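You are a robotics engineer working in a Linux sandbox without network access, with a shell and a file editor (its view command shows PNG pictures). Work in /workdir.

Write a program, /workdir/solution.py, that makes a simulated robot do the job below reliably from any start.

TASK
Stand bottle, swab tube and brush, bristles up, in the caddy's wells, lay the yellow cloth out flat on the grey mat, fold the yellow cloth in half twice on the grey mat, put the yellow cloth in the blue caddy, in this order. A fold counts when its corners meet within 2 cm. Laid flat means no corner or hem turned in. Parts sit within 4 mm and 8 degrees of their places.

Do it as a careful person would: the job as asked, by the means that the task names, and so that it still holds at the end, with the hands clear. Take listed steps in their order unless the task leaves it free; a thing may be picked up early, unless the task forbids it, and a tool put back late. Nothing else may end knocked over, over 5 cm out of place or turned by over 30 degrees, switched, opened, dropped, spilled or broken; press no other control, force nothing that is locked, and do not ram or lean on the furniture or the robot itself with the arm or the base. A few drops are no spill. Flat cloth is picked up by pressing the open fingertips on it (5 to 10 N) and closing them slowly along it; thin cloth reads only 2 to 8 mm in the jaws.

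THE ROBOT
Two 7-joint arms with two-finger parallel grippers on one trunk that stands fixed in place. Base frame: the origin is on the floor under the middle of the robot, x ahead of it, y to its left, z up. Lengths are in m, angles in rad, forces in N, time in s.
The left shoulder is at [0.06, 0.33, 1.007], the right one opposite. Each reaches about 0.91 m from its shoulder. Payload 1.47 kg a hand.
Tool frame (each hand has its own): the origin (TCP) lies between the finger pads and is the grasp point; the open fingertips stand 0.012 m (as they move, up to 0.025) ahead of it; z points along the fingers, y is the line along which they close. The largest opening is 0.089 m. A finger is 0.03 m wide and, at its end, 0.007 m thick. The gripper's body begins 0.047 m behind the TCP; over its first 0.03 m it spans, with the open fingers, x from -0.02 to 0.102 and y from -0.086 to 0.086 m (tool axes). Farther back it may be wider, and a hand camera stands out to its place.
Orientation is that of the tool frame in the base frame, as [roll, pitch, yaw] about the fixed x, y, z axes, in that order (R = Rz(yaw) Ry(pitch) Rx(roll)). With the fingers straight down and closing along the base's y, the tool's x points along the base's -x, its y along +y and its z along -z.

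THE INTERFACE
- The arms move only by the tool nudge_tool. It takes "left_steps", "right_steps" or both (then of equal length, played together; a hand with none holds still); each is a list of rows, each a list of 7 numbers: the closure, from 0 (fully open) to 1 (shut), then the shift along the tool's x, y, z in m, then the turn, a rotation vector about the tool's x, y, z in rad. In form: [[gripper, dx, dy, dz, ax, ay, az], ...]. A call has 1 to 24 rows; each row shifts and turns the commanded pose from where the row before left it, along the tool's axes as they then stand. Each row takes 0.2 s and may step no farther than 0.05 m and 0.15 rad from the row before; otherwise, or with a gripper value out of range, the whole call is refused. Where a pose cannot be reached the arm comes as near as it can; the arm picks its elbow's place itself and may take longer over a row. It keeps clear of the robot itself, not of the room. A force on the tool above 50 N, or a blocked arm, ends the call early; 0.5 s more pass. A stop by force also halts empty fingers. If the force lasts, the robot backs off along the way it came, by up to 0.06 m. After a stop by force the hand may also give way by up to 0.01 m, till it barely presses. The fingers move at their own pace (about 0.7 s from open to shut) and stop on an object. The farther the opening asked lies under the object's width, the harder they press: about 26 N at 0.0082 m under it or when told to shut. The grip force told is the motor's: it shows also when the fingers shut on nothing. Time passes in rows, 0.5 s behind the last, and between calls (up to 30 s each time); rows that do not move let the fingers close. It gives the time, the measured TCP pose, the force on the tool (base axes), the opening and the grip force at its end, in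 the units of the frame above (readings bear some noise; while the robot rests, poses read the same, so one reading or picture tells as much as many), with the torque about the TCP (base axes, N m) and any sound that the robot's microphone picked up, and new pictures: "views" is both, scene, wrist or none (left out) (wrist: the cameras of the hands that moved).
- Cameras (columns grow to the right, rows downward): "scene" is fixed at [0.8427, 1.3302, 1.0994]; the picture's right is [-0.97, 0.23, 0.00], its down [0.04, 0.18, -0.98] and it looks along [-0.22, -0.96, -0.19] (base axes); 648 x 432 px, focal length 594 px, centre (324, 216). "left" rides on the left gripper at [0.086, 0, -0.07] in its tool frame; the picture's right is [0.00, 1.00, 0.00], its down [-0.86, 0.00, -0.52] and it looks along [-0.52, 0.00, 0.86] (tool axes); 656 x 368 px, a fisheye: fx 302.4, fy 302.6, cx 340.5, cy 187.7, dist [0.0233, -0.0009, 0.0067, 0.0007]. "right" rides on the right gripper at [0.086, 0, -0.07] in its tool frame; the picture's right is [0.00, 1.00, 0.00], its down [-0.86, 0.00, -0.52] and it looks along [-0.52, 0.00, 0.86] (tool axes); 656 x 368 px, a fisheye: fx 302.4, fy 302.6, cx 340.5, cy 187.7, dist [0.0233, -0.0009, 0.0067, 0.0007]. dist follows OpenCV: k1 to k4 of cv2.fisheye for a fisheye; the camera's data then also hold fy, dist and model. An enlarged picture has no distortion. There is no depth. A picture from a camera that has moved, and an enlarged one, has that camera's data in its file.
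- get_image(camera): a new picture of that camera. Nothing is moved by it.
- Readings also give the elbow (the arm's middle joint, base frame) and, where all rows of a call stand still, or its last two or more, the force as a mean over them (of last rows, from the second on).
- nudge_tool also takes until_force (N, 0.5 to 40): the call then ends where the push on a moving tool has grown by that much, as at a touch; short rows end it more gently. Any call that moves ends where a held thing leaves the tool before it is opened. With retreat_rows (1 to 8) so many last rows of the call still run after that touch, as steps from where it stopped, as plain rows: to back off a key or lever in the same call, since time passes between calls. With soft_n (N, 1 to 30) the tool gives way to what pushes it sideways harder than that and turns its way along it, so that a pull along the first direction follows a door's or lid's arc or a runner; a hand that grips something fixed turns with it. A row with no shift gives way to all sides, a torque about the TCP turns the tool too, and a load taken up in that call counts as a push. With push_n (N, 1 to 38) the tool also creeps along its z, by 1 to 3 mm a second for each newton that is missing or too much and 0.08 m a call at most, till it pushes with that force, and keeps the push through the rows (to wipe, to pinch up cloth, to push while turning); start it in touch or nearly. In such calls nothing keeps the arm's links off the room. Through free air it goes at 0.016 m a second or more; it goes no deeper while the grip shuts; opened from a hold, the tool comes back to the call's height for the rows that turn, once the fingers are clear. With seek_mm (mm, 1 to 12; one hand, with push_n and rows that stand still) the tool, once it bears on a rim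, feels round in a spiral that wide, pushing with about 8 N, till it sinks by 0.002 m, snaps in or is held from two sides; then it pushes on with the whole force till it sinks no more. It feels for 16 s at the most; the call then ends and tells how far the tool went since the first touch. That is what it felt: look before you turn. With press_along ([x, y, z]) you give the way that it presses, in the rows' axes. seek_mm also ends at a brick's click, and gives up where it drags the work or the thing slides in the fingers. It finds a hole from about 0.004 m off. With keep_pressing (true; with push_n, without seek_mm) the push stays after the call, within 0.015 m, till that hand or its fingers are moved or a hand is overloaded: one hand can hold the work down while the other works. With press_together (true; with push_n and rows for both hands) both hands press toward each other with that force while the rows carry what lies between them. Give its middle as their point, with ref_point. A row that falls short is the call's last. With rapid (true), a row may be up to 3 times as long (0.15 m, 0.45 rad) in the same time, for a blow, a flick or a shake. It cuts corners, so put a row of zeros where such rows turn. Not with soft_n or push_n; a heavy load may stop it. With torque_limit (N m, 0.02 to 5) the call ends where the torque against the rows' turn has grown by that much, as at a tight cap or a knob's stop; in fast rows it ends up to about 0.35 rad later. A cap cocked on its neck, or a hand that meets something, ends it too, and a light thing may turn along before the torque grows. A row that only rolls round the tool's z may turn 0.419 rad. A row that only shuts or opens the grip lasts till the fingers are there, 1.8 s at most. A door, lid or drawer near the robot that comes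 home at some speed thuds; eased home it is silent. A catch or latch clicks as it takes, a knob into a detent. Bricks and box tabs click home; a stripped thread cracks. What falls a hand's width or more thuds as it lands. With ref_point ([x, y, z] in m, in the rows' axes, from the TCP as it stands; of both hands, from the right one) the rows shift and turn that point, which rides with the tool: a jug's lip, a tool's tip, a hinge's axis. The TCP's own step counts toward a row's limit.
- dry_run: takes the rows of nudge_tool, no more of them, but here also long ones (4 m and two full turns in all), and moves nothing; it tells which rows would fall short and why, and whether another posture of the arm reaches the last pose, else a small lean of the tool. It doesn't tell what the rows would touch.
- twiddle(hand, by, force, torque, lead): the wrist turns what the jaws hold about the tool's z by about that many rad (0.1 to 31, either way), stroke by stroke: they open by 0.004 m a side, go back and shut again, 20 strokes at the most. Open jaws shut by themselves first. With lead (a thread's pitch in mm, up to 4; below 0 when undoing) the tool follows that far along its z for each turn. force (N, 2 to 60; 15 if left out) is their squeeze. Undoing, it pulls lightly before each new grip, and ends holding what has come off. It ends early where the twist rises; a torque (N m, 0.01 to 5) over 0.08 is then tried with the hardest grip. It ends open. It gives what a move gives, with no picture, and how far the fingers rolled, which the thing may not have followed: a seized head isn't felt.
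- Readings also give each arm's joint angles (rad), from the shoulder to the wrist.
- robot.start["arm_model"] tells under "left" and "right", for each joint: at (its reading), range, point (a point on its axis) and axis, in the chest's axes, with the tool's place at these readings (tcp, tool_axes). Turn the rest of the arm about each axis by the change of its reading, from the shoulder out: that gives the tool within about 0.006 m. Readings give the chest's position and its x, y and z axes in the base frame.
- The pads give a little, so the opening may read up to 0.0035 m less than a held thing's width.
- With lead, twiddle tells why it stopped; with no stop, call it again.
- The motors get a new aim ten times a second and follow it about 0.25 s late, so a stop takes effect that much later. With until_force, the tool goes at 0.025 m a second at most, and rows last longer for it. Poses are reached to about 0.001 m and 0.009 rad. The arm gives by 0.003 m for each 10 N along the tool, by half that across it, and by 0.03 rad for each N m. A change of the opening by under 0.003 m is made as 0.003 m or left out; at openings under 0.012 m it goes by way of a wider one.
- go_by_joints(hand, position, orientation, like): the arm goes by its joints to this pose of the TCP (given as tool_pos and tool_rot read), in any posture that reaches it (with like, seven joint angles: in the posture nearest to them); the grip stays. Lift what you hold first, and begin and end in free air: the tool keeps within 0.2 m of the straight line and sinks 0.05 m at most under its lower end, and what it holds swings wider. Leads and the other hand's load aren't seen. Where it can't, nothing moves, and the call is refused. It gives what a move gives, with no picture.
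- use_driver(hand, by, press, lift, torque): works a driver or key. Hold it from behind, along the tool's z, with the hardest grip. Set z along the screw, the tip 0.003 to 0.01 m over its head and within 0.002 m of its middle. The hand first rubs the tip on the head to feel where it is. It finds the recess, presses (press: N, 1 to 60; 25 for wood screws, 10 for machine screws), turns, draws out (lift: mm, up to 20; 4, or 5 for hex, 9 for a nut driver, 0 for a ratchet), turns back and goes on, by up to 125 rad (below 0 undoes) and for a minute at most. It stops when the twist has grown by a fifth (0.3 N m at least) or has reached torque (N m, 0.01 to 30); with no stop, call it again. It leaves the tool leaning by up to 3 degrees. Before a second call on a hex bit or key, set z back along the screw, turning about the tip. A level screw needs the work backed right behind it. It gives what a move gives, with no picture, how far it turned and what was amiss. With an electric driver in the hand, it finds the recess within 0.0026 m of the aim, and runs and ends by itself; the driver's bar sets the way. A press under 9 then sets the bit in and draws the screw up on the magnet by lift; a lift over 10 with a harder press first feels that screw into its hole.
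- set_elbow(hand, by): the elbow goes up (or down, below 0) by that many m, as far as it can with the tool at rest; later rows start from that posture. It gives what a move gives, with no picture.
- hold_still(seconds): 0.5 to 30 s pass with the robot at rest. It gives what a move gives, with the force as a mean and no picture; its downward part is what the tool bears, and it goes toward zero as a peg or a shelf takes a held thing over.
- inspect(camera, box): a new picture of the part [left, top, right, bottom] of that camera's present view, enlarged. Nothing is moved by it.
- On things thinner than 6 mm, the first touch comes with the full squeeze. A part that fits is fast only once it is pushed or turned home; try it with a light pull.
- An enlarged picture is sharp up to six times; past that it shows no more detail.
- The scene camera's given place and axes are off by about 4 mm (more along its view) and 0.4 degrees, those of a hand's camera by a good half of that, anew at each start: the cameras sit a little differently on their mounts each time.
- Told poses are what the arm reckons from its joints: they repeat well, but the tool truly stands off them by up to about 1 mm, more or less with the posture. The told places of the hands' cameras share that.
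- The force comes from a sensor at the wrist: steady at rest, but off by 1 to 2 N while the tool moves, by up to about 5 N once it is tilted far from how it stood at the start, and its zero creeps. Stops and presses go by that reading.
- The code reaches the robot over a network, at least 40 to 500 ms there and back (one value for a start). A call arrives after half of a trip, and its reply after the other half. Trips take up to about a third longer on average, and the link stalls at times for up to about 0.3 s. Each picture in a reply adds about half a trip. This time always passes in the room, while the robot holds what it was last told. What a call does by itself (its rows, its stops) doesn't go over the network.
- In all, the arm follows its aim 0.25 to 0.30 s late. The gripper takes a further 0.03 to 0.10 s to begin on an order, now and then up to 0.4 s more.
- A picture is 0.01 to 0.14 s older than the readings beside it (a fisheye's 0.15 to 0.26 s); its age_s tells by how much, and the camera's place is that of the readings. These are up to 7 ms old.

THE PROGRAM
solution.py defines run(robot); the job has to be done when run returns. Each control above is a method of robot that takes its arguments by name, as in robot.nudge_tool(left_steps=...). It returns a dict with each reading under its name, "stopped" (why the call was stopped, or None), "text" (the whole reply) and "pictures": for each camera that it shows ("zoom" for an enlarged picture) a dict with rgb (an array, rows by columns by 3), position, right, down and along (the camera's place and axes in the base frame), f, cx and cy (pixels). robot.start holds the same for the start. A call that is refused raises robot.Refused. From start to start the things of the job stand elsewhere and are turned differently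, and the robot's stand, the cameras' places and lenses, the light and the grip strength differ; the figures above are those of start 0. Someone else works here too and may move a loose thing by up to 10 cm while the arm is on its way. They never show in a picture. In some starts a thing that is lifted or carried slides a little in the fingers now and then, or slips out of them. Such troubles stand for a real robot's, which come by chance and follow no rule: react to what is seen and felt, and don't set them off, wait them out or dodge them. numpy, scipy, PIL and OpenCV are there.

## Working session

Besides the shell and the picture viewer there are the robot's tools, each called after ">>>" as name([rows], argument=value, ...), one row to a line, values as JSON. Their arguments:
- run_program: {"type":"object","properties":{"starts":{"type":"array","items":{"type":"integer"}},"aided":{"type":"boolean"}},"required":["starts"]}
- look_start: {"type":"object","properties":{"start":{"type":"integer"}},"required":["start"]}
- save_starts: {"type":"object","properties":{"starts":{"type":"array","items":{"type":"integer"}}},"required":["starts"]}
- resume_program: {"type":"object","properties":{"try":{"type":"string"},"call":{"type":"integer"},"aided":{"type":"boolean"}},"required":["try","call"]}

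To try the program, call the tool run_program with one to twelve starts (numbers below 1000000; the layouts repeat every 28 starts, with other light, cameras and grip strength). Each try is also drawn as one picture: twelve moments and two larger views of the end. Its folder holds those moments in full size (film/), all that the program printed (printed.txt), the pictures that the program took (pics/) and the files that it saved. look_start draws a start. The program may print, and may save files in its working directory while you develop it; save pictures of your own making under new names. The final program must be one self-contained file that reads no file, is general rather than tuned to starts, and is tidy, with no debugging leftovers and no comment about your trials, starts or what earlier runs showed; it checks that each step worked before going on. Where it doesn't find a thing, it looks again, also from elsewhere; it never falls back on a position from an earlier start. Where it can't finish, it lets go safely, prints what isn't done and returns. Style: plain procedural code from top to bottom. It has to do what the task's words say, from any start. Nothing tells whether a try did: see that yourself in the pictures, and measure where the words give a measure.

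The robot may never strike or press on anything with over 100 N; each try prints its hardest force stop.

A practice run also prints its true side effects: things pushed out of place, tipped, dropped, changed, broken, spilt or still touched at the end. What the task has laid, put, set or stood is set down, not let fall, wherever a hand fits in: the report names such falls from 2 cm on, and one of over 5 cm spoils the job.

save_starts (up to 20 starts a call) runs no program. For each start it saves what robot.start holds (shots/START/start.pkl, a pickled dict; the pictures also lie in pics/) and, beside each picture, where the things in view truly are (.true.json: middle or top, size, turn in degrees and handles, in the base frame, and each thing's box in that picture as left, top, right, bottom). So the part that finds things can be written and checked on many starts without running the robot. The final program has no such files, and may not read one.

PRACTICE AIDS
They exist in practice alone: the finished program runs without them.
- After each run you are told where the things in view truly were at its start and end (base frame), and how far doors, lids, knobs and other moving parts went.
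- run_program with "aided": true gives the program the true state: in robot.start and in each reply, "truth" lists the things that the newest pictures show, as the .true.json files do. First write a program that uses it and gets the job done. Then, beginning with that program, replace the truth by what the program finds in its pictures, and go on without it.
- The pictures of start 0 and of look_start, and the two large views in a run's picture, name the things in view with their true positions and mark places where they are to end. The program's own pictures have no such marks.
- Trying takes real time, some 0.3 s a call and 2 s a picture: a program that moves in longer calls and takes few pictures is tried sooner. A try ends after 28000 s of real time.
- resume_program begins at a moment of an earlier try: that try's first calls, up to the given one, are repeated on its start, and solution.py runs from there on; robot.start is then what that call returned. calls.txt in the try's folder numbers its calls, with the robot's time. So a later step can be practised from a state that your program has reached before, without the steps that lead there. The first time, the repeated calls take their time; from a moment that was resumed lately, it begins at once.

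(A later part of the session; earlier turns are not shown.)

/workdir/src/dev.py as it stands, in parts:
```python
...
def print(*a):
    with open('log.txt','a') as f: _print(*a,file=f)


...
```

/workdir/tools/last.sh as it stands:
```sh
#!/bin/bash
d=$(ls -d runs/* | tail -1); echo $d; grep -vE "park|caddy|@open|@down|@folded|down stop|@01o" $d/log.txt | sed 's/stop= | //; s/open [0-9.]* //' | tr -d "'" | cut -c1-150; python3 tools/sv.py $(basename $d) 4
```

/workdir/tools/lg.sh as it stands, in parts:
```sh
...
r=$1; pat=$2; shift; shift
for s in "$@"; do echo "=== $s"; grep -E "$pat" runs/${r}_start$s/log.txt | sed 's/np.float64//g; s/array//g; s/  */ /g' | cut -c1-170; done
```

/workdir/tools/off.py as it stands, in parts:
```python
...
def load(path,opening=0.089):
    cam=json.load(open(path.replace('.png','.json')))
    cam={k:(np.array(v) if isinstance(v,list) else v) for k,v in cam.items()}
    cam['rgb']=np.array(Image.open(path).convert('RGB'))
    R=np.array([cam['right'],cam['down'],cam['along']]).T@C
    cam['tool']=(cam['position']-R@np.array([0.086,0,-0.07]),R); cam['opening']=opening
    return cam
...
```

>>> run_program(starts=[0,1,2,3,4,5,6,7,8,9,10,11], aided=true)

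```text
start 0: the program ran to its end; ended at 511 s after 255 calls; force stops 0; side effects: none; picture: runs/059_start0/film.png
truly, at the start (base frame, m): flux cleaner bottle middle [0.562, 0.318, 0.79], turned -102.0 degrees; swab tube middle [0.628, 0.515, 0.784], turned -175.0 degrees; flux brush middle [0.564, 0.432, 0.747], turned 179.0 degrees; yellow cloth middle [0.785, 0.421, 0.758], its own corners [[0.817, 0.442, 0.745], [0.848, 0.362, 0.761], [0.834, 0.355, 0.769], [0.673, 0.517, 0.741]], 29% lying open; grey mat top [0.71, 0.08, 0.742], turned -90.0 degrees; blue caddy top [0.647, -0.24, 0.744], turned -90.0 degrees
truly, at the end (base frame, m): flux cleaner bottle middle [0.782, -0.178, 0.794], turned -143.0 degrees; swab tube middle [0.783, -0.248, 0.788], turned 119.0 degrees; flux brush middle [0.783, -0.307, 0.808], turned -42.0 degrees; yellow cloth middle [0.636, -0.25, 0.751], its own corners [[0.702, -0.177, 0.749], [0.695, -0.17, 0.756], [0.695, -0.173, 0.756], [0.705, -0.179, 0.748]], 25% lying open; grey mat top [0.71, 0.08, 0.742], turned -90.0 degrees; blue caddy top [0.647, -0.24, 0.744], turned -90.0 degrees; blue caddy middle [0.675, -0.24, 0.76], turned -90.0 degrees

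start 1: the program ran to its end; ended at 334 s after 201 calls; force stops 0; side effects: none; picture: runs/059_start1/film.png
truly, at the start (base frame, m): flux cleaner bottle middle [0.534, 0.335, 0.79], turned 116.0 degrees; swab tube middle [0.517, 0.615, 0.784], turned 92.0 degrees; flux brush middle [0.568, 0.497, 0.747], turned 179.0 degrees; yellow cloth middle [0.766, 0.458, 0.759], its own corners [[0.808, 0.498, 0.741], [0.788, 0.351, 0.741], [0.794, 0.365, 0.743], [0.644, 0.544, 0.741]], 33% lying open; grey mat top [0.71, 0.13, 0.742], turned -90.0 degrees; blue caddy top [0.647, -0.19, 0.744], turned -90.0 degrees; blue caddy middle [0.675, -0.19, 0.76], turned -90.0 degrees
truly, at the end (base frame, m): flux cleaner bottle middle [0.624, 0.067, 0.761], turned 68.0 degrees; swab tube middle [0.517, 0.615, 0.784], turned 92.0 degrees; flux brush middle [0.568, 0.497, 0.747], turned 179.0 degrees; yellow cloth middle [0.766, 0.458, 0.759], its own corners [[0.808, 0.498, 0.741], [0.788, 0.351, 0.741], [0.794, 0.365, 0.743], [0.644, 0.544, 0.741]], 33% lying open; grey mat top [0.71, 0.13, 0.742], turned -90.0 degrees; blue caddy top [0.647, -0.19, 0.744], turned -90.0 degrees; blue caddy middle [0.675, -0.19, 0.76], turned -90.0 degrees

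start 2: the program ran to its end; ended at 857 s after 404 calls; force stops 0; side effects: none; picture: runs/059_start2/film.png
truly, at the start (base frame, m): flux cleaner bottle middle [0.576, 0.331, 0.79], turned -107.0 degrees; swab tube middle [0.517, 0.233, 0.784], turned -88.0 degrees; flux brush middle [0.563, 0.466, 0.747], turned 175.0 degrees; yellow cloth middle [0.773, 0.434, 0.76], its own corners [[0.787, 0.468, 0.741], [0.857, 0.396, 0.769], [0.834, 0.377, 0.784], [0.643, 0.454, 0.741]], 28% lying open; grey mat top [0.71, 0.08, 0.742], turned -90.0 degrees; blue caddy top [0.647, -0.24, 0.744], turned -90.0 degrees; blue caddy middle [0.675, -0.24, 0.76], turned -90.0 degrees
truly, at the end (base frame, m): flux cleaner bottle middle [0.783, -0.178, 0.794], turned -153.0 degrees; swab tube middle [0.783, -0.248, 0.788], turned -123.0 degrees; flux brush middle [0.782, -0.307, 0.808], turned -43.0 degrees; yellow cloth middle [0.624, 0.154, 0.754], its own corners [[0.758, 0.167, 0.759], [0.566, -0.027, 0.757], [0.712, 0.158, 0.746], [0.558, 0.319, 0.741]], 48% lying open; grey mat top [0.71, 0.08, 0.742], turned -90.0 degrees; blue caddy top [0.647, -0.24, 0.744], turned -90.0 degrees; blue caddy middle [0.675, -0.24, 0.76], turned -90.0 degrees

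start 3: the program ran to its end; ended at 566 s after 275 calls; force stops 0; side effects: none; picture: runs/059_start3/film.png
truly, at the start (base frame, m): flux cleaner bottle middle [0.563, 0.304, 0.79], turned -87.0 degrees; swab tube middle [0.536, 0.381, 0.784], turned -85.0 degrees; flux brush middle [0.551, 0.483, 0.747], turned 177.0 degrees; yellow cloth middle [0.779, 0.399, 0.758], its own corners [[0.813, 0.425, 0.741], [0.849, 0.359, 0.76], [0.834, 0.333, 0.768], [0.655, 0.467, 0.741]], 29% lying open; grey mat top [0.71, 0.08, 0.742], turned -90.0 degrees; blue caddy top [0.647, -0.24, 0.744], turned -90.0 degrees; blue caddy middle [0.675, -0.24, 0.76], turned -90.0 degrees
truly, at the end (base frame, m): flux cleaner bottle middle [0.781, -0.177, 0.794], turned -118.0 degrees; swab tube middle [0.782, -0.246, 0.788], turned -138.0 degrees; flux brush middle [0.782, -0.306, 0.808], turned -42.0 degrees; yellow cloth middle [0.636, -0.243, 0.749], its own corners [[0.695, -0.17, 0.748], [0.691, -0.165, 0.764], [0.694, -0.169, 0.763], [0.701, -0.172, 0.745]], 26% lying open; grey mat top [0.71, 0.08, 0.742], turned -90.0 degrees; blue caddy top [0.646, -0.239, 0.744], turned -90.0 degrees; blue caddy middle [0.674, -0.239, 0.76], turned -90.0 degrees

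start 4: the program ran to its end; ended at 826 s after 417 calls; force stops 0; side effects: none; picture: runs/059_start4/film.png
truly, at the start (base frame, m): flux cleaner bottle middle [0.729, 0.504, 0.79], turned -151.0 degrees; swab tube middle [0.619, 0.492, 0.784], turned -99.0 degrees; flux brush middle [0.56, 0.463, 0.747], turned -179.0 degrees; yellow cloth middle [0.768, 0.396, 0.759], its own corners [[0.775, 0.434, 0.741], [0.858, 0.356, 0.741], [0.829, 0.346, 0.753], [0.631, 0.418, 0.741]], 32% lying open; grey mat top [0.71, 0.08, 0.742], turned -90.0 degrees; blue caddy top [0.647, -0.24, 0.744], turned -90.0 degrees; blue caddy middle [0.675, -0.24, 0.76], turned -90.0 degrees
truly, at the end (base frame, m): flux cleaner bottle middle [0.782, -0.179, 0.794], turned -164.0 degrees; swab tube middle [0.782, -0.249, 0.788], turned -161.0 degrees; flux brush middle [0.78, -0.308, 0.808], turned -163.0 degrees; yellow cloth middle [0.714, 0.074, 0.746], its own corners [[0.575, -0.082, 0.743], [0.827, -0.041, 0.757], [0.857, 0.213, 0.743], [0.566, 0.216, 0.743]], 89% lying open; grey mat top [0.71, 0.08, 0.742], turned -90.0 degrees; blue caddy top [0.646, -0.239, 0.744], turned -91.0 degrees; blue caddy middle [0.674, -0.239, 0.76], turned -91.0 degrees

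start 5: the program ran to its end; ended at 832 s after 440 calls; force stops 0; side effects: none; picture: runs/059_start5/film.png
truly, at the start (base frame, m): flux cleaner bottle middle [0.588, 0.319, 0.79], turned -92.0 degrees; swab tube middle [0.53, 0.367, 0.784], turned 91.0 degrees; flux brush middle [0.529, 0.479, 0.747], turned 174.0 degrees; yellow cloth middle [0.767, 0.403, 0.759], its own corners [[0.784, 0.443, 0.741], [0.841, 0.381, 0.757], [0.837, 0.345, 0.767], [0.653, 0.42, 0.741]], 29% lying open; grey mat top [0.71, 0.08, 0.742], turned -90.0 degrees; blue caddy top [0.647, -0.24, 0.744], turned -90.0 degrees; blue caddy middle [0.675, -0.24, 0.76], turned -90.0 degrees
truly, at the end (base frame, m): flux cleaner bottle middle [0.782, -0.178, 0.794], turned -133.0 degrees; swab tube middle [0.783, -0.247, 0.788], turned 40.0 degrees; flux brush middle [0.782, -0.308, 0.808], turned 49.0 degrees; yellow cloth middle [0.703, 0.072, 0.743], its own corners [[0.844, 0.212, 0.755], [0.844, -0.062, 0.75], [0.559, -0.079, 0.743], [0.57, 0.199, 0.743]], 99% lying open; grey mat top [0.71, 0.08, 0.742], turned -90.0 degrees; blue caddy top [0.647, -0.24, 0.744], turned -90.0 degrees; blue caddy middle [0.675, -0.24, 0.76], turned -90.0 degrees

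start 6: the program ran to its end; ended at 865 s after 407 calls; force stops 0; side effects: none; picture: runs/059_start6/film.png
truly, at the start (base frame, m): flux cleaner bottle middle [0.6, 0.321, 0.79], turned -101.0 degrees; swab tube middle [0.674, 0.505, 0.784], turned -75.0 degrees; flux brush middle [0.53, 0.484, 0.747], turned -177.0 degrees; yellow cloth middle [0.791, 0.406, 0.759], its own corners [[0.809, 0.438, 0.741], [0.877, 0.341, 0.745], [0.849, 0.335, 0.763], [0.659, 0.466, 0.741]], 32% lying open; grey mat top [0.71, 0.08, 0.742], turned -90.0 degrees; blue caddy top [0.647, -0.24, 0.744], turned -90.0 degrees; blue caddy middle [0.675, -0.24, 0.76], turned -90.0 degrees
truly, at the end (base frame, m): flux cleaner bottle middle [0.779, -0.18, 0.794], turned -92.0 degrees; swab tube middle [0.778, -0.25, 0.788], turned -156.0 degrees; flux brush middle [0.777, -0.309, 0.808], turned -42.0 degrees; yellow cloth middle [0.637, 0.146, 0.747], its own corners [[0.708, 0.232, 0.758], [0.575, 0.055, 0.749], [0.713, 0.231, 0.747], [0.721, 0.22, 0.743]], 29% lying open; grey mat top [0.71, 0.08, 0.742], turned -90.0 degrees; blue caddy top [0.643, -0.24, 0.744], turned -91.0 degrees; blue caddy middle [0.671, -0.24, 0.76], turned -91.0 degrees

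start 7: the program ran to its end; ended at 661 s after 300 calls; force stops 0; side effects: none; picture: runs/059_start7/film.png
truly, at the start (base frame, m): flux cleaner bottle middle [0.537, 0.303, 0.79], turned -100.0 degrees; swab tube middle [0.56, 0.393, 0.784], turned -103.0 degrees; flux brush middle [0.549, 0.502, 0.747], turned 166.0 degrees; yellow cloth middle [0.773, 0.41, 0.759], its own corners [[0.795, 0.468, 0.741], [0.843, 0.36, 0.741], [0.84, 0.365, 0.768], [0.649, 0.47, 0.741]], 27% lying open; grey mat top [0.71, 0.08, 0.742], turned -90.0 degrees; blue caddy top [0.647, -0.24, 0.744], turned -90.0 degrees; blue caddy middle [0.675, -0.24, 0.76], turned -90.0 degrees
truly, at the end (base frame, m): flux cleaner bottle middle [0.783, -0.178, 0.794], turned 171.0 degrees; swab tube middle [0.782, -0.247, 0.788], turned -157.0 degrees; flux brush middle [0.783, -0.307, 0.808], turned -42.0 degrees; yellow cloth middle [0.636, -0.251, 0.749], its own corners [[0.704, -0.174, 0.751], [0.695, -0.175, 0.761], [0.7, -0.185, 0.756], [0.702, -0.176, 0.745]], 26% lying open; grey mat top [0.71, 0.08, 0.742], turned -90.0 degrees; blue caddy top [0.647, -0.24, 0.744], turned -90.0 degrees; blue caddy middle [0.675, -0.24, 0.76], turned -90.0 degrees

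start 8: the program ran to its end; ended at 730 s after 358 calls; force stops 0; side effects: none; picture: runs/059_start8/film.png
truly, at the start (base frame, m): flux cleaner bottle middle [0.679, 0.583, 0.79], turned -114.0 degrees; swab tube middle [0.56, 0.33, 0.784], turned -42.0 degrees; flux brush middle [0.547, 0.489, 0.747], turned -162.0 degrees; yellow cloth middle [0.743, 0.467, 0.757], its own corners [[0.761, 0.498, 0.741], [0.82, 0.436, 0.741], [0.807, 0.422, 0.772], [0.604, 0.513, 0.741]], 30% lying open; grey mat top [0.71, 0.13, 0.742], turned -90.0 degrees; blue caddy top [0.647, -0.19, 0.744], turned -90.0 degrees; blue caddy middle [0.675, -0.19, 0.76], turned -90.0 degrees
truly, at the end (base frame, m): flux cleaner bottle middle [0.782, -0.125, 0.794], turned -179.0 degrees; swab tube middle [0.781, -0.195, 0.788], turned -86.0 degrees; flux brush middle [0.78, -0.255, 0.808], turned 83.0 degrees; yellow cloth middle [0.633, -0.191, 0.749], its own corners [[0.696, -0.123, 0.751], [0.687, -0.101, 0.751], [0.686, -0.105, 0.755], [0.699, -0.127, 0.745]], 27% lying open; grey mat top [0.71, 0.13, 0.742], turned -90.0 degrees; blue caddy top [0.645, -0.187, 0.744], turned -90.0 degrees; blue caddy middle [0.673, -0.187, 0.76], turned -90.0 degrees

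start 9: the program ran to its end; ended at 587 s after 278 calls; force stops 0; side effects: none; picture: runs/059_start9/film.png
truly, at the start (base frame, m): flux cleaner bottle middle [0.569, 0.391, 0.79], turned -27.0 degrees; swab tube middle [0.647, 0.572, 0.784], turned 139.0 degrees; flux brush middle [0.547, 0.562, 0.747], turned 166.0 degrees; yellow cloth middle [0.757, 0.437, 0.757], its own corners [[0.787, 0.457, 0.741], [0.84, 0.391, 0.741], [0.821, 0.367, 0.744], [0.612, 0.475, 0.741]], 32% lying open; grey mat top [0.71, 0.13, 0.742], turned -90.0 degrees; blue caddy top [0.647, -0.19, 0.744], turned -90.0 degrees
truly, at the end (base frame, m): flux cleaner bottle middle [0.783, -0.129, 0.794], turned -74.0 degrees; swab tube middle [0.783, -0.198, 0.788], turned 75.0 degrees; flux brush middle [0.782, -0.258, 0.808], turned -38.0 degrees; yellow cloth middle [0.634, -0.19, 0.748], its own corners [[0.693, -0.107, 0.755], [0.688, -0.108, 0.758], [0.691, -0.117, 0.756], [0.693, -0.109, 0.75]], 26% lying open; grey mat top [0.71, 0.13, 0.742], turned -90.0 degrees; blue caddy top [0.647, -0.19, 0.744], turned -90.0 degrees; blue caddy middle [0.675, -0.19, 0.76], turned -90.0 degrees

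start 10: the program ran to its end; ended at 802 s after 347 calls; force stops 0; side effects: none; picture: runs/059_start10/film.png
truly, at the start (base frame, m): flux cleaner bottle middle [0.585, 0.326, 0.79], turned -139.0 degrees; swab tube middle [0.52, 0.325, 0.784], turned -142.0 degrees; flux brush middle [0.531, 0.466, 0.747], turned -180.0 degrees; yellow cloth middle [0.758, 0.416, 0.758], its own corners [[0.783, 0.445, 0.743], [0.829, 0.37, 0.741], [0.82, 0.353, 0.776], [0.625, 0.468, 0.741]], 31% lying open; grey mat top [0.71, 0.08, 0.742], turned -90.0 degrees; blue caddy top [0.647, -0.24, 0.744], turned -90.0 degrees; blue caddy middle [0.675, -0.24, 0.76], turned -90.0 degrees
truly, at the end (base frame, m): flux cleaner bottle middle [0.779, -0.178, 0.794], turned 178.0 degrees; swab tube middle [0.777, -0.248, 0.788], turned 170.0 degrees; flux brush middle [0.776, -0.307, 0.808], turned -41.0 degrees; yellow cloth middle [0.628, -0.242, 0.75], its own corners [[0.691, -0.164, 0.754], [0.675, -0.162, 0.766], [0.681, -0.169, 0.765], [0.691, -0.169, 0.745]], 26% lying open; grey mat top [0.71, 0.08, 0.742], turned -90.0 degrees; blue caddy top [0.642, -0.236, 0.744], turned -91.0 degrees; blue caddy middle [0.67, -0.237, 0.76], turned -91.0 degrees

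start 11: the program ran to its end; ended at 852 s after 399 calls; force stops 0; side effects: none; picture: runs/059_start11/film.png
truly, at the start (base frame, m): flux cleaner bottle middle [0.548, 0.312, 0.79], turned 16.0 degrees; swab tube middle [0.701, 0.574, 0.784], turned -40.0 degrees; flux brush middle [0.544, 0.473, 0.747], turned 171.0 degrees; yellow cloth middle [0.774, 0.381, 0.759], its own corners [[0.803, 0.418, 0.741], [0.856, 0.328, 0.741], [0.83, 0.313, 0.746], [0.647, 0.42, 0.741]], 29% lying open; grey mat top [0.71, 0.08, 0.742], turned -90.0 degrees; blue caddy top [0.647, -0.24, 0.744], turned -90.0 degrees; blue caddy middle [0.675, -0.24, 0.76], turned -90.0 degrees
truly, at the end (base frame, m): flux cleaner bottle middle [0.772, -0.17, 0.794], turned -26.0 degrees; swab tube middle [0.769, -0.239, 0.788], turned -110.0 degrees; flux brush middle [0.766, -0.299, 0.808], turned -160.0 degrees; yellow cloth middle [0.629, 0.122, 0.746], its own corners [[0.58, 0.317, 0.77], [0.76, 0.129, 0.743], [0.595, -0.081, 0.744], [0.691, 0.086, 0.743]], 63% lying open; grey mat top [0.71, 0.08, 0.742], turned -90.0 degrees; blue caddy top [0.634, -0.226, 0.744], turned -93.0 degrees; blue caddy middle [0.662, -0.227, 0.76], turned -93.0 degrees
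```

```bash
cd /workdir; for s in 0 1 2 3 4 5 6 7 8 9 10 11; do echo "== $s: $(grep -E 'Stopped|Not put|All is|^real|short' runs/059_start$s/log.txt | sed 's/.*short/short/' | tr '\n' ' ')"; grep -E "^\[.*done|LOOK" runs/059_start$s/log.txt | sed -E 's/^\[([0-9]+).*done ([a-z]).*/\2\1/; s/LOOK folds ([0-9]) area ([0-9.]+) t=([0-9]+)/f\1:\2/' | sed 's/f0://; s/\(\.[0-9][0-9]\)[0-9]/\1/g' | tr '\n' ' '; echo; done
```

```text
== 0: short': 0.012} All is in the caddy. real 1229.2005202770233 sim 510.6 
b98 s159 b233 0.28 0.97 0.98 f1:0.49 f2:0.25 f2:0.23 
== 1: short': 0.012} Stopped: the bottle did not go into its well Not put away: bottle, swab tube, brush, yellow cloth real 447.0996186733246 sim 334.1 

== 2: short': 0.019} Stopped: dev limit Not put away: yellow cloth real 2307.117359638214 sim 857.3 
b103 s170 b284 0.27 0.64 0.69 0.69 0.53 0.31 0.33 0.61 
== 3: short': 0.016} All is in the caddy. real 1312.903718471527 sim 566.4 
b103 s165 b244 0.29 0.95 0.96 0.97 0.98 f1:0.49 f2:0.25 f2:0.24 
== 4: short': 0.016} Stopped: dev limit Not put away: yellow cloth real 2207.045563220978 sim 826.0 
b89 s147 b249 0.30 0.96 0.98 f1:0.49 f2:0.25 0.32 0.46 0.56 0.46 0.84 
== 5: short': 0.012} Stopped: dev limit Not put away: yellow cloth real 2040.483250617981 sim 832.2 
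b96 s156 b272 0.29 0.83 0.84 0.84 0.85 0.89 0.91 0.93 0.93 0.99 0.99 0.99 0.99 0.98 1.00 1.00 1.00 
== 6: short': 0.019} Stopped: dev limit Not put away: yellow cloth real 1810.2130556106567 sim 864.8 
b176 s296 b522 0.30 0.82 0.94 0.98 0.99 f1:0.49 
== 7: short': 0.019} All is in the caddy. real 1437.0678963661194 sim 661.2 
b109 s181 b321 0.26 0.95 0.97 0.99 0.99 f1:0.50 f2:0.25 f2:0.24 
== 8: short': 0.016} All is in the caddy. real 1488.996984243393 sim 729.7 
b107 s171 b451 0.29 0.99 1.00 f1:0.50 f2:0.26 f2:0.25 
== 9: short': 0.019} short left [0.6485 0.2004 0.8467] [0.5    0.5    1.0008] [1.07, 1.6, -1.826, 1.517, 1.614, 1.82, 3.058] All is in the caddy. real 1321.0344092845917 sim 587.1 
b103 s170 b280 0.31 0.97 0.98 0.98 f1:0.50 f2:0.25 f2:0.24 
== 10: short': 0.012} All is in the caddy. real 1750.3646705150604 sim 801.3 
b118 s190 b355 0.30 0.89 0.92 0.95 0.95 0.96 0.97 f1:0.49 f2:0.25 f2:0.24 
== 11: short': 0.016} Stopped: dev limit Not put away: yellow cloth real 1947.4273617267609 sim 851.9 
b108 s177 b505 0.28 0.44 0.36 0.36 0.45 0.35 
```

```bash
cd /workdir && grep -vE "^park|caddy box" runs/059_start1/log.txt | sed 's/stop= | //; s/np.float64//g; s/  */ /g' | cut -c1-180 | head -40
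```

```text
{'t0': 1798225311.962544, 'limit': 800, 'ruffle': 0.075, 'pat': 0.012, 'short': 0.012}
table 0.7405060869565216 [0.7112 0.1347 0.0002] 0.49923809523809537
calib [ 0.0003 0.0017 -0.0006 -0.0045 -0.0014 -0.0031 0.0043] [[ 0.7831 -0.1277 0.7805]
 [ 0.7831 -0.1975 0.7805]
 [ 0.7835 -0.2574 0.7805]] 1.01222369323483 11
bottle [0.5349 0.3351] True [0.534, 0.335, 0.79]
[44.1] gripped l p=[0.5324 0.3346 0.8119] w=0.0397 gf=28.1 F=[-0.2, 0.2, 0.3]
[58.6] carried l p=[0.7095 0.0673 0.8355] w=0.0397 gf=27.8 F=[-0.3, -0.1, -0.9]
[60.7] set down stop=stopped in row 8 (left hand): the force on the tool changed by as much | l p=[0.7095 0.0672 0.8145] w=0.0397 gf=27.3 F=[-0.2, 0.0, 0.2]
bottle [0.7115 0.0686] True [0.711, 0.068, 0.792]
[79.4] gripped r p=[0.7089 0.0667 0.814 ] w=0.0400 gf=28.1 F=[-0.3, 0.3, 0.6]
[85.4] carried r p=[ 0.7353 -0.1417 0.873 ] w=0.0397 gf=28.3 F=[-0.1, 0.2, -0.1]
well 0 [ 0.7831 -0.1277 0.7805] [ 0.7829 -0.1271 0.7805] [-0.154, 0.653, 0.473, 1.696, -0.658, 0.363, 0.449]
[88.3] carried r p=[ 0.7801 -0.1281 0.8746] w=0.0397 gf=26.8 F=[-0.2, 0.2, 0.0]
[90.6] in depth -0.0205 stop=stopped in row 3 (right hand): the force on the tool changed by as muc | r p=[ 0.7811 -0.1279 0.8725] w=0.0397 gf=27.4 F=[0.9, 0.7, 0.8]
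[93.8] in depth -0.0217 stop=stopped in row 4 (right hand): the force on the tool changed by as muc | r p=[ 0.7775 -0.1288 0.8737] w=0.0397 gf=27.4 F=[-0.3, 0.1, 0.9]
[97.0] in depth -0.0197 stop=stopped in row 5 (right hand): the force on the tool changed by as muc | r p=[ 0.7834 -0.1282 0.8717] w=0.0397 gf=27.4 F=[0.9, 0.8, 0.7]
[100.2] in depth -0.0205 stop=stopped in row 4 (right hand): the force on the tool changed by as muc | r p=[ 0.774 -0.1297 0.8725] w=0.0397 gf=26.8 F=[-0.2, 0.4, -0.1]
[103.4] in depth -0.0186 stop=stopped in row 5 (right hand): the force on the tool changed by as muc | r p=[ 0.7871 -0.1267 0.8706] w=0.0397 gf=27.3 F=[0.4, 0.1, 0.7]
[109.0] carried r p=[0.7101 0.0678 0.8557] w=0.0397 gf=27.5 F=[-0.1, 0.4, -0.5]
[111.0] set down stop=stopped in row 7 (right hand): the force on the tool changed by as muc | r p=[0.7105 0.0681 0.8344] w=0.0397 gf=27.0 F=[0.4, 0.8, 0.6]
bottle [0.7379 0.082 ] False [0.736, 0.081, 0.762]
[124.8] gripped r p=[0.7414 0.0839 0.7788] w=0.0390 gf=27.2 F=[-0.3, 0.7, 0.7]
[129.4] carried r p=[0.6302 0.0657 0.8037] w=0.0387 gf=27.0 F=[0.0, 0.0, -0.3]
[131.7] set down stop=stopped in row 9 (right hand): the force on the tool changed by as muc | r p=[0.6306 0.0659 0.7794] w=0.0387 gf=27.6 F=[0.2, -0.3, 0.5]
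bottle [0.6262 0.0693] False [0.625, 0.069, 0.762]
[147.8] gripped r p=[0.6405 0.0637 0.7749] w=0.0387 gf=27.0 F=[0.2, -0.3, 0.2]
[150.3] carried r p=[0.641 0.0616 0.7977] w=0.0387 gf=28.2 F=[0.3, -0.3, -0.4]
[152.4] set down stop=stopped in row 8 (right hand): the force on the tool changed by as muc | r p=[0.6409 0.0618 0.7747] w=0.0387 gf=27.7 F=[0.3, 0.1, 0.3]
bottle [0.6275 0.0679] False [0.625, 0.068, 0.761]
[170.4] gripped r p=[0.6419 0.0618 0.7745] w=0.0384 gf=27.3 F=[0.0, -1.0, 0.6]
[172.9] carried r p=[0.6408 0.0601 0.7964] w=0.0384 gf=28.0 F=[-0.1, -0.3, -0.7]
[175.1] set down stop=stopped in row 8 (right hand): the force on the tool changed by as muc | r p=[0.641 0.0603 0.7744] w=0.0384 gf=27.8 F=[0.1, -0.4, 0.7]
bottle [0.626 0.0671] False [0.625, 0.067, 0.761]
[193.3] gripped r p=[0.6404 0.0613 0.7742] w=0.0384 gf=27.3 F=[-0.3, -0.3, 0.0]
[196.5] carried r p=[0.6404 0.0608 0.7964] w=0.0384 gf=27.7 F=[0.0, -0.1, -0.7]
[198.7] set down stop=stopped in row 8 (right hand): the force on the tool changed by as muc | r p=[0.6405 0.0611 0.7741] w=0.0384 gf=27.2 F=[0.3, 0.0, 0.4]
bottle [0.6262 0.0674] False [0.625, 0.068, 0.761]
[215.8] gripped r p=[0.6414 0.0613 0.7748] w=0.0384 gf=27.8 F=[-0.7, -0.3, 0.3]
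[218.6] carried r p=[0.6413 0.0605 0.7975] w=0.0384 gf=28.2 F=[-0.2, -0.4, -0.6]
```

View /workdir/runs/059_start1/film.png

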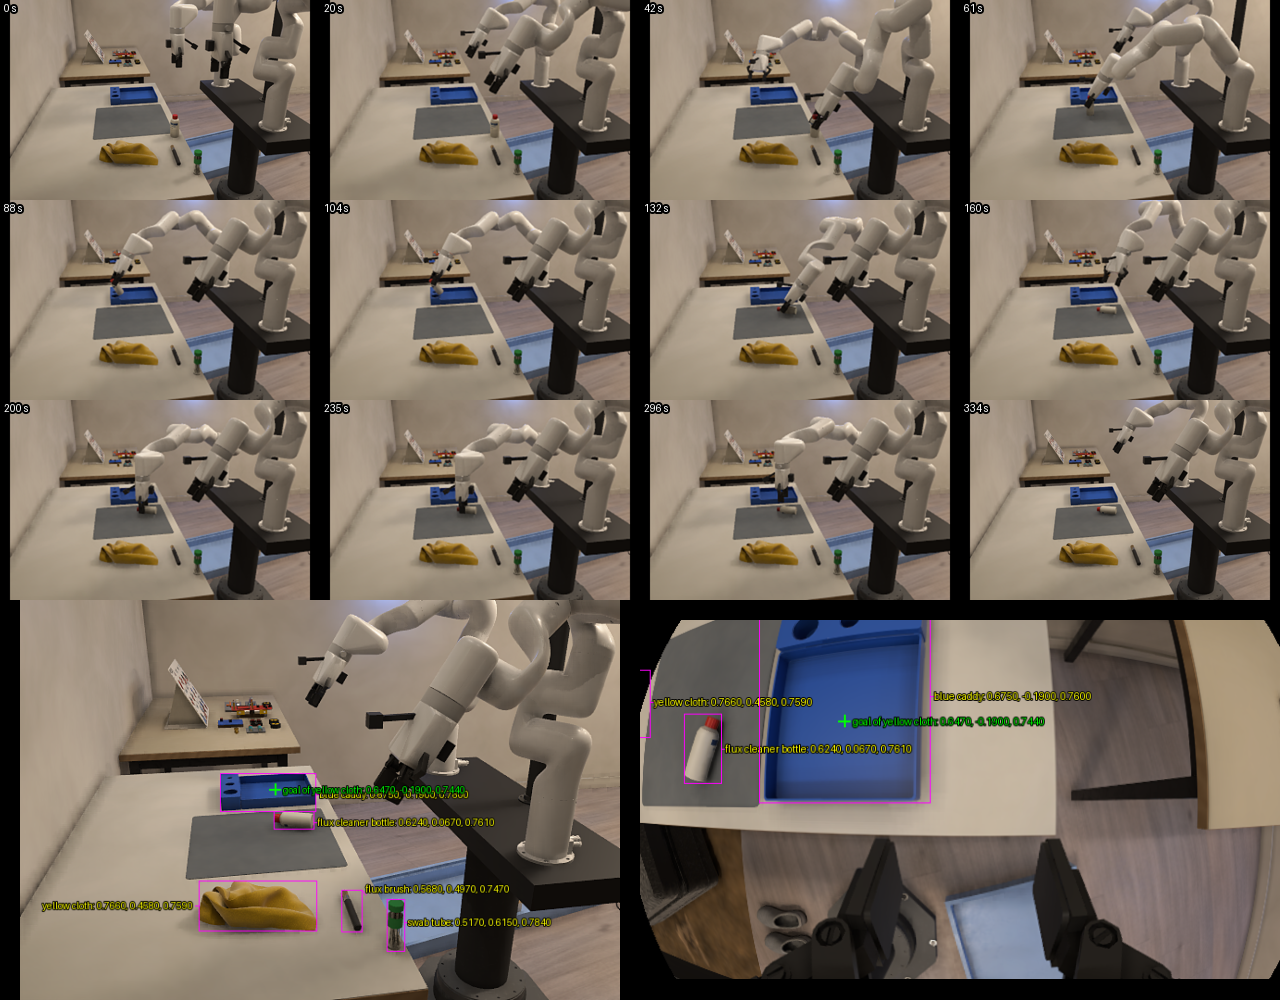

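```bash
cd /workdir && head -3 runs/059_start1/calls.txt | cut -c1-300; sed -n 38,100p runs/059_start1/calls.txt | cut -c1-150 | sed -n '1,8p;50,62p'; ls runs/059_start1/ runs/059_start1/pics | head -40 | tr '\n' ' '
```

```text
1 4.2 s go_by_joints
2 8.3 s go_by_joints
3 10.5 s nudge_tool
38 70.3 s get_image
39 71.8 s nudge_tool
40 71.8 s get_image
41 75.5 s nudge_tool
42 76.3 s nudge_tool
43 77.7 s nudge_tool
44 79.4 s nudge_tool
45 81.6 s nudge_tool
87 140.7 s get_image
88 143.9 s nudge_tool
89 144.7 s nudge_tool
90 146.1 s nudge_tool
91 147.8 s nudge_tool
92 148.7 s nudge_tool
93 150.3 s nudge_tool
94 152.4 s nudge_tool
95 153.8 s nudge_tool
96 155.8 s nudge_tool
97 159.8 s nudge_tool
98 159.9 s get_image
99 163.2 s nudge_tool
runs/059_start1/: calls.txt film film.png log.txt pics printed.txt solution.py  runs/059_start1/pics: 000_left.json 000_left.png 000_right.json 000_right.png 000_scene.json 000_scene.png 005_right.json 005_right.png 012_right.json 012_right.png 014_right.json 014_right.png 017_right.json 017_right.png 019_right.json 019_right.png 022_right.json 022_right.png 024_left.json 024_left.png 026_left.json 026_left.png 028_left.json 028_left.png 049_right.json 049_right.png 051_right.json 051_right.png 060_right.json 060_right.png 
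```

```bash
cd /workdir && ls runs/059_start1/pics/*right.png | sed -n 7,14p | tr '\n' ' '; ls runs/059_start1/film | tr '\n' ' '; sed -n 45,75p runs/059_start1/calls.txt | tr '\n' ';'; grep -h "in depth" runs/059_*/log.txt runs/019_*/log.txt | awk '{print $4}' | sort -n | tr '\n' ' '
```

```text
runs/059_start1/pics/022_right.png runs/059_start1/pics/049_right.png runs/059_start1/pics/051_right.png runs/059_start1/pics/060_right.png runs/059_start1/pics/088_right.png runs/059_start1/pics/090_right.png runs/059_start1/pics/093_right.png runs/059_start1/pics/106_right.png 00_0s.png 01_20s.png 02_42s.png 03_61s.png 04_88s.png 05_104s.png 06_132s.png 07_160s.png 08_200s.png 09_235s.png 10_296s.png 11_334s.png 45 81.6 s nudge_tool;46 85.4 s nudge_tool;47 85.4 s get_image;48 88.3 s nudge_tool;49 89.3 s nudge_tool;50 90.6 s nudge_tool;51 91.4 s nudge_tool;52 92.4 s nudge_tool;53 93.8 s nudge_tool;54 94.5 s nudge_tool;55 95.5 s nudge_tool;56 97.0 s nudge_tool;57 97.8 s nudge_tool;58 98.8 s nudge_tool;59 100.2 s nudge_tool;60 101.0 s nudge_tool;61 102.0 s nudge_tool;62 103.4 s nudge_tool;63 104.2 s nudge_tool;64 105.2 s nudge_tool;65 109.0 s nudge_tool;66 111.0 s nudge_tool;67 112.2 s nudge_tool;68 113.4 s nudge_tool;69 114.6 s nudge_tool;70 114.7 s get_image;71 116.0 s nudge_tool;72 116.1 s get_image;73 117.8 s nudge_tool;74 117.8 s get_image;75 121.0 s nudge_tool;-0.0223 -0.0220 -0.0217 -0.0217 -0.0214 -0.0212 -0.0205 -0.0205 -0.0197 -0.0186 -0.0036 -0.0035 -0.0035 -0.0034 -0.0034 -0.0033 -0.0017 -0.0017 -0.0016 -0.0014 -0.0014 -0.0013 -0.0013 -0.0012 -0.0011 -0.0010 -0.0010 -0.0008 -0.0005 -0.0001 0.0000 0.0001 0.0002 0.0003 0.0003 0.0004 0.0004 0.0006 0.0006 0.0007 0.0009 0.0013 0.0015 0.0015 0.0018 0.0020 0.0021 0.0022 0.0024 0.0024 0.0026 0.0029 0.0031 0.0036 0.0036 0.0311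 0.0329 0.0330 0.0335 0.0342 0.0342 0.0342 0.0342 0.0343 0.0344 0.0345 0.0345 0.0347 0.0347 0.0347 0.0348 0.0349 0.0353 0.0355 0.0357 0.0357 0.0357 0.0358 0.0358 0.0358 0.0358 0.0358 0.0358 0.0359 0.0359 0.0359 0.0359 0.0359 0.0359 0.0359 0.0359 0.0359 0.0360 0.0360 0.0360 0.0360 0.0360 0.0361 0.0361 0.0361 0.0361 0.0361 0.0361 0.0362 0.0362 0.0365 
```

```bash
cd /workdir && for s in 0 2 3 4 5 6 7 8 9 10 11; do echo "== $s: $(grep -E 'in depth|^\[.*done |^bottle|^swab|^brush|bumped|not there' runs/059_start$s/log.txt | sed -E 's/^\[[0-9.]+\] in depth (-?[0-9.]+).*/\1/; s/^\[([0-9]+).*done.*/DONE@\1/; s/^(bottle|swab tube|brush) \[.*(True|False).*/\1:\2/; s/^not there.*/NOTTHERE/; s/.*bumped.*/BUMP/' | sed 's/0\.0\(...\)/\1/; s/:True/^/; s/:False/_/; s/swab tube/tube/' | tr '\n' ' ')"; done; python3 - <<'EOF'
import cv2,numpy as np
d='/workdir/runs/059_start1/'
a=[cv2.imread(d+'pics/060_right.png')[60:368,120:560], cv2.imread('/workdir/runs/059_start0/pics/'+sorted(__import__('os').listdir('/workdir/runs/059_start0/pics'))[0].replace('.json','.png'))[60:368,120:560]]
import glob,json
for f in sorted(glob.glob('/workdir/runs/059_start0/pics/*right.json')):
    p=json.load(open(f)).get('position')
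    if p and abs(p[2]-0.98)<0.03 and p[1]<-0.1: print(f,p)
print(json.load(open(d+'pics/060_right.json')).get('position'))
EOF
```

```text
== 0: bottle^ bottle^ 362 DONE@98 tube^ tube^ 361 DONE@159 brush_ brush_ 342 DONE@233 
== 2: bottle^ bottle^ 359 DONE@103 tube^ tube^ 360 DONE@170 brush_ brush_ brush_ 347 DONE@284 
== 3: bottle^ bottle^ 359 DONE@103 tube^ tube^ 359 DONE@165 brush_ brush_ 355 DONE@244 
== 4: bottle^ bottle^ 365 DONE@89 tube^ tube^ 361 DONE@147 brush_ brush_ NOTTHERE brush_ brush_ 342 DONE@249 
== 5: bottle^ bottle^ 362 DONE@96 tube^ tube^ 358 DONE@156 brush_ brush_ NOTTHERE brush_ brush_ -005 -033 330 DONE@272 
== 6: bottle^ bottle_ bottle_ bottle_ 311 DONE@176 tube^ tube^ 029 036 000 004 -001 tube^ 358 DONE@296 brush_ brush_ -223 -220 -217 -214 -212 brush_ 021 -017 007 -014 -017 brush_ 345 DONE@522 
== 7: bottle^ bottle^ 361 DONE@109 tube^ tube^ 360 DONE@181 brush_ brush_ brush_ 353 DONE@321 
== 8: bottle^ bottle^ 358 DONE@107 tube^ tube^ 360 DONE@171 brush_ brush_ NOTTHERE brush_ brush_ brush_ brush_ brush_ brush_ 015 -013 013 -014 -012 brush_ 347 DONE@451 
== 9: bottle^ bottle^ 359 DONE@103 tube^ tube^ 361 DONE@170 brush_ brush_ brush_ 329 DONE@280 
== 10: bottle^ bottle^ 358 DONE@118 tube^ tube^ 359 DONE@190 brush_ brush_ 036 006 003 003 001 brush_ 361 DONE@355 
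== 11: bottle^ bottle^ 361 DONE@108 tube^ tube^ 357 DONE@177 brush_ brush_ NOTTHERE brush_ brush_ 031 006 002 -016 -013 brush_ 026 -008 015 -010 004 brush_ 024 018 -010 020 -011 brush_ 024 349 DONE@505 
/workdir/runs/059_start0/pics/058_right.json [0.7718, -0.1792, 0.9799]
/workdir/runs/059_start0/pics/101_right.json [0.7717, -0.248, 0.9786]
/workdir/runs/059_start0/pics/143_right.json [0.5537, -0.2747, 0.9667]
[0.7718, -0.1314, 0.978]
```

```bash
cd /workdir && python3 -c "
import json,glob
f=sorted(glob.glob('shots/0/pics/*left*.true.json'))[0]
for t in json.load(open(f)): print(t) if 'brush' in t['name'] or 'bottle' in t['name'] else 0"; cat src/e4.py; python3 - <<'EOF'
import cv2,numpy as np,glob,json
ims=[]
def add(f,tag):
    im=cv2.imread(f)[40:368,190:490].copy(); cv2.putText(im,tag,(3,14),0,0.5,(255,0,255),1); ims.append(im)
add('/workdir/runs/059_start0/pics/058_right.png','0 ok'); add('/workdir/runs/059_start1/pics/060_right.png','1 fail')
for s in (0,3,6,8,10,11):
    for f in sorted(glob.glob(f'/workdir/runs/059_start{s}/pics/*right.json')):
        j=json.load(open(f)); p=j.get('position')
        if p and abs(p[2]-0.967)<0.02 and p[1]<-0.2 and 0.53<p[0]<0.58: add(f.replace('.json','.png'),f'{s} '+f[-14:-11])
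print(len(ims))
ims+= [ims[0]*0]*(-len(ims)%5)
cv2.imwrite('/workdir/out/t.jpg',np.vstack([np.hstack(ims[i:i+5]) for i in range(0,len(ims),5)]))
EOF
```

```text
def hover_cam(h,xy,z,heading,tilt=0.54):
    R=lean(heading,tilt); return vec(xy,z)-R@vec(0.086,0,-0.07),R
def run(robot):
    begin(robot)
    t0=_tm.time()
    T={t['name'].split()[-1]:t for t in robot.start['truth']}
    swing('right',*hover_cam('right',(0.62,-0.1),1.12,0)); picture('right')
    swing('left',*hover_cam('left',(0.60,0.42),1.12,0)); picture('left')
    cy=T['mat']['top'][1]-0.32
    for hd in (-0.9,0,0.9):
        go('right',*hover_cam('right',(0.783,cy),0.95,hd),rest=1); picture('right')
    for n in ('bottle','tube','brush'):
        go('left',*hover_cam('left',T[n]['centre'][:2],1.0,0),rest=1); picture('left')
    cam=robot.start['pictures']['scene']
    for n in ('bottle','tube'):
        u,v=project(cam,T[n]['centre']); zoom('scene',[u-50,v-50,u+50,v+50])
    print(_tm.time()-t0)
15Traceback (most recent call last):
  File "<string>", line 4, in <module>
    for t in json.load(open(f)): print(t) if 'brush' in t['name'] or 'bottle' in t['name'] else 0
                                                        ~^^^^^^^^
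TypeError: string indices must be integers, not 'str'
```

View /workdir/out/t.jpg

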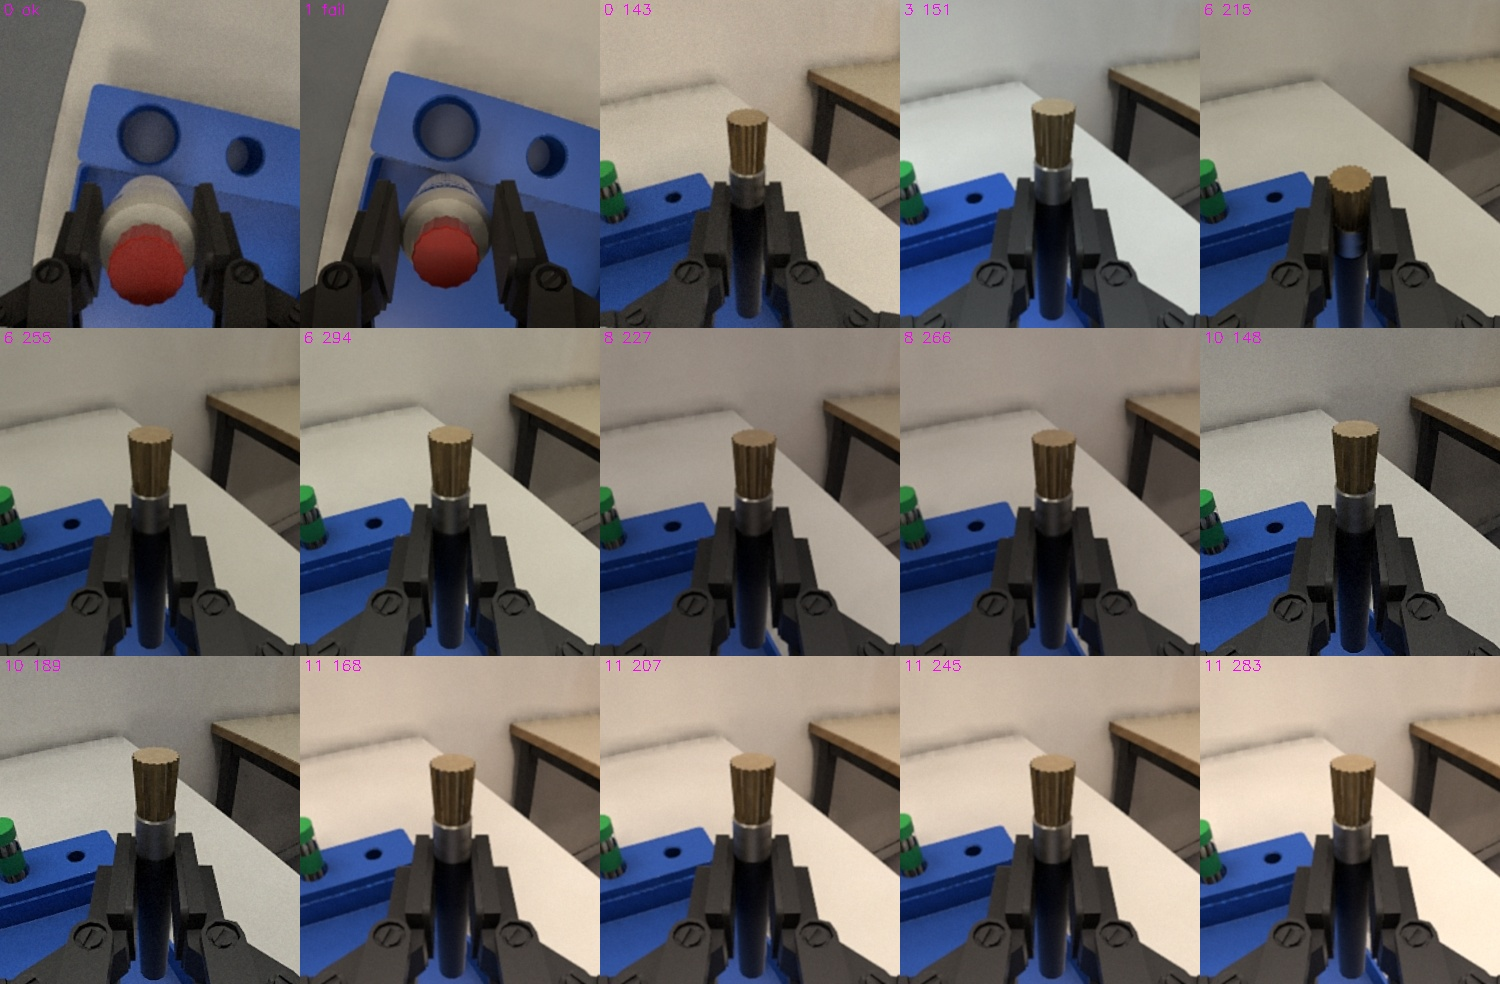

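```bash
cd /workdir && grep -E "calib|^ \[|well|carried|in depth|gripped" runs/059_start11/log.txt | sed 's/stop= | //; s/stop=stopped.*| r/r/; s/  */ /g' | cut -c1-130 | sed -n '1,3p;16,32p'; grep -nE " 2[45][0-9]\.[0-9] s" runs/059_start11/calls.txt | cut -d: -f2 | tr '\n' ';'; python3 -c "
import json,glob
f=sorted(glob.glob('shots/0/pics/*left*.true.json'))[0]
print(str(json.load(open(f)))[:900])"
```

```text
calib [ 0.0001 -0. -0.0008 0.0022 -0.001 -0.0005 0.0039] [[ 0.7822 -0.178 0.7803]
 [ 0.7824 -0.2477 0.7803]
 [ 0.7826 -0.308 0.7803]] 0.908047231723117 11
well 1 [ 0.7824 -0.2477 0.7803] [ 0.7811 -0.2478 0.7803] [-0.356, 0.593, 0.497, 1.796, -0.691, 0.325, 0.476]
[166.9] carried r p=[ 0.7793 -0.2483 0.874 ] w=0.0260 gf=27.2 F=[1.0, -0.1, 0.3]
[172.4] in depth 0.0357 r p=[ 0.7791 -0.2471 0.8159] w=0.0260 gf=27.4 F=[1.2, -0.3, 1.2]
in well? swab tube [ 0.7816 -0.2466] 1.0146907536025362 [ 0.7824 -0.2477 0.7433]
[193.2] gripped l p=[0.5411 0.4588 0.7653] w=0.0148 gf=27.1 F=[-0.7, -0.1, 2.9]
[204.0] carried l p=[0.6401 0.0053 0.7898] w=0.0144 gf=26.9 F=[0.1, -0.4, 0.0]
[238.3] gripped r p=[ 0.6502 -0.0614 0.767 ] w=0.0148 gf=26.8 F=[2.0, 0.6, 2.5]
[241.9] carried r p=[0.6417 0.0049 0.7892] w=0.0148 gf=27.1 F=[0.2, 0.1, 0.0]
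[263.4] gripped r p=[0.6405 0.0048 0.767 ] w=0.0148 gf=27.5 F=[0.2, 0.0, 2.7]
[269.8] carried r p=[0.611 0.0182 0.8504] w=0.0148 gf=27.6 F=[3.8, -2.2, -0.2]
[275.3] carried r p=[ 0.6176 -0.3082 0.8816] w=0.0144 gf=27.7 F=[3.8, -2.2, 0.1]
well 2 [ 0.7826 -0.308 0.7803] [ 0.7802 -0.3065 0.7803] [0.707, 0.445, -0.363, 2.386, -2.244, 1.237, 2.981]
[279.3] carried r p=[ 0.7648 -0.2982 0.881 ] w=0.0144 gf=27.6 F=[3.7, -2.2, 0.1]
[283.0] in depth 0.0031 r p=[ 0.7635 -0.2988 0.856 ] w=0.0144 gf=27.4 F=[3.6, -2.3, -0.3]
[286.8] in depth 0.0006 r p=[ 0.7611 -0.2971 0.8585] w=0.0144 gf=27.9 F=[3.7, -2.3, 0.0]
[290.4] in depth 0.0002 r p=[ 0.7654 -0.2989 0.8589] w=0.0144 gf=27.6 F=[3.9, -2.4, -0.1]
[294.2] in depth -0.0016 r p=[ 0.758 -0.2956 0.8607] w=0.0144 gf=27.6 F=[3.9, -2.4, 0.3]
121 241.9 s nudge_tool;122 244.3 s nudge_tool;123 246.2 s nudge_tool;124 247.7 s nudge_tool;125 251.1 s nudge_tool;126 251.4 s get_image;127 255.0 s nudge_tool;128 255.4 s get_image;129 257.9 s nudge_tool;130 259.6 s nudge_tool;{'time_s': 0.0, 'things': [{'name': 'flux cleaner bottle', 'centre': [0.562, 0.318, 0.79], 'size': [0.04, 0.04, 0.101], 'yaw': -102.0, 'tilt': 0, 'foot_top_z': [0.74, 0.841], 'box': [266, 117, 309, 177]}, {'name': 'swab tube', 'centre': [0.628, 0.515, 0.784], 'size': [0.027, 0.027, 0.088], 'yaw': -175.0, 'tilt': 0, 'foot_top_z': [0.74, 0.828], 'box': [427, 169, 466, 222]}, {'name': 'flux brush', 'centre': [0.564, 0.432, 0.747], 'size': [0.015, 0.015, 0.128], 'yaw': 179.0, 'tilt': 90, 'foot_top_z': [0.738, 0.757], 'box': [331, 128, 432, 143]}, {'name': 'yellow cloth', 'centre': [0.785, 0.421, 0.758], 'corners': [[0.673, 0.517, 0.741], [0.671, 0.43, 0.744], [0.804, 0.332, 0.754], [0.873, 0.43, 0.741]], 'top_z': 0.787, 'own_corners': [[0.817, 0.442, 0.745], [0.848, 0.362, 0.761],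 [0.834, 0.355, 0.769], [0.673, 0.517, 0.741]], 'lies_open': 0.29, 'box': [312, 198, 432, 305]}, {'name': 'grey m
```

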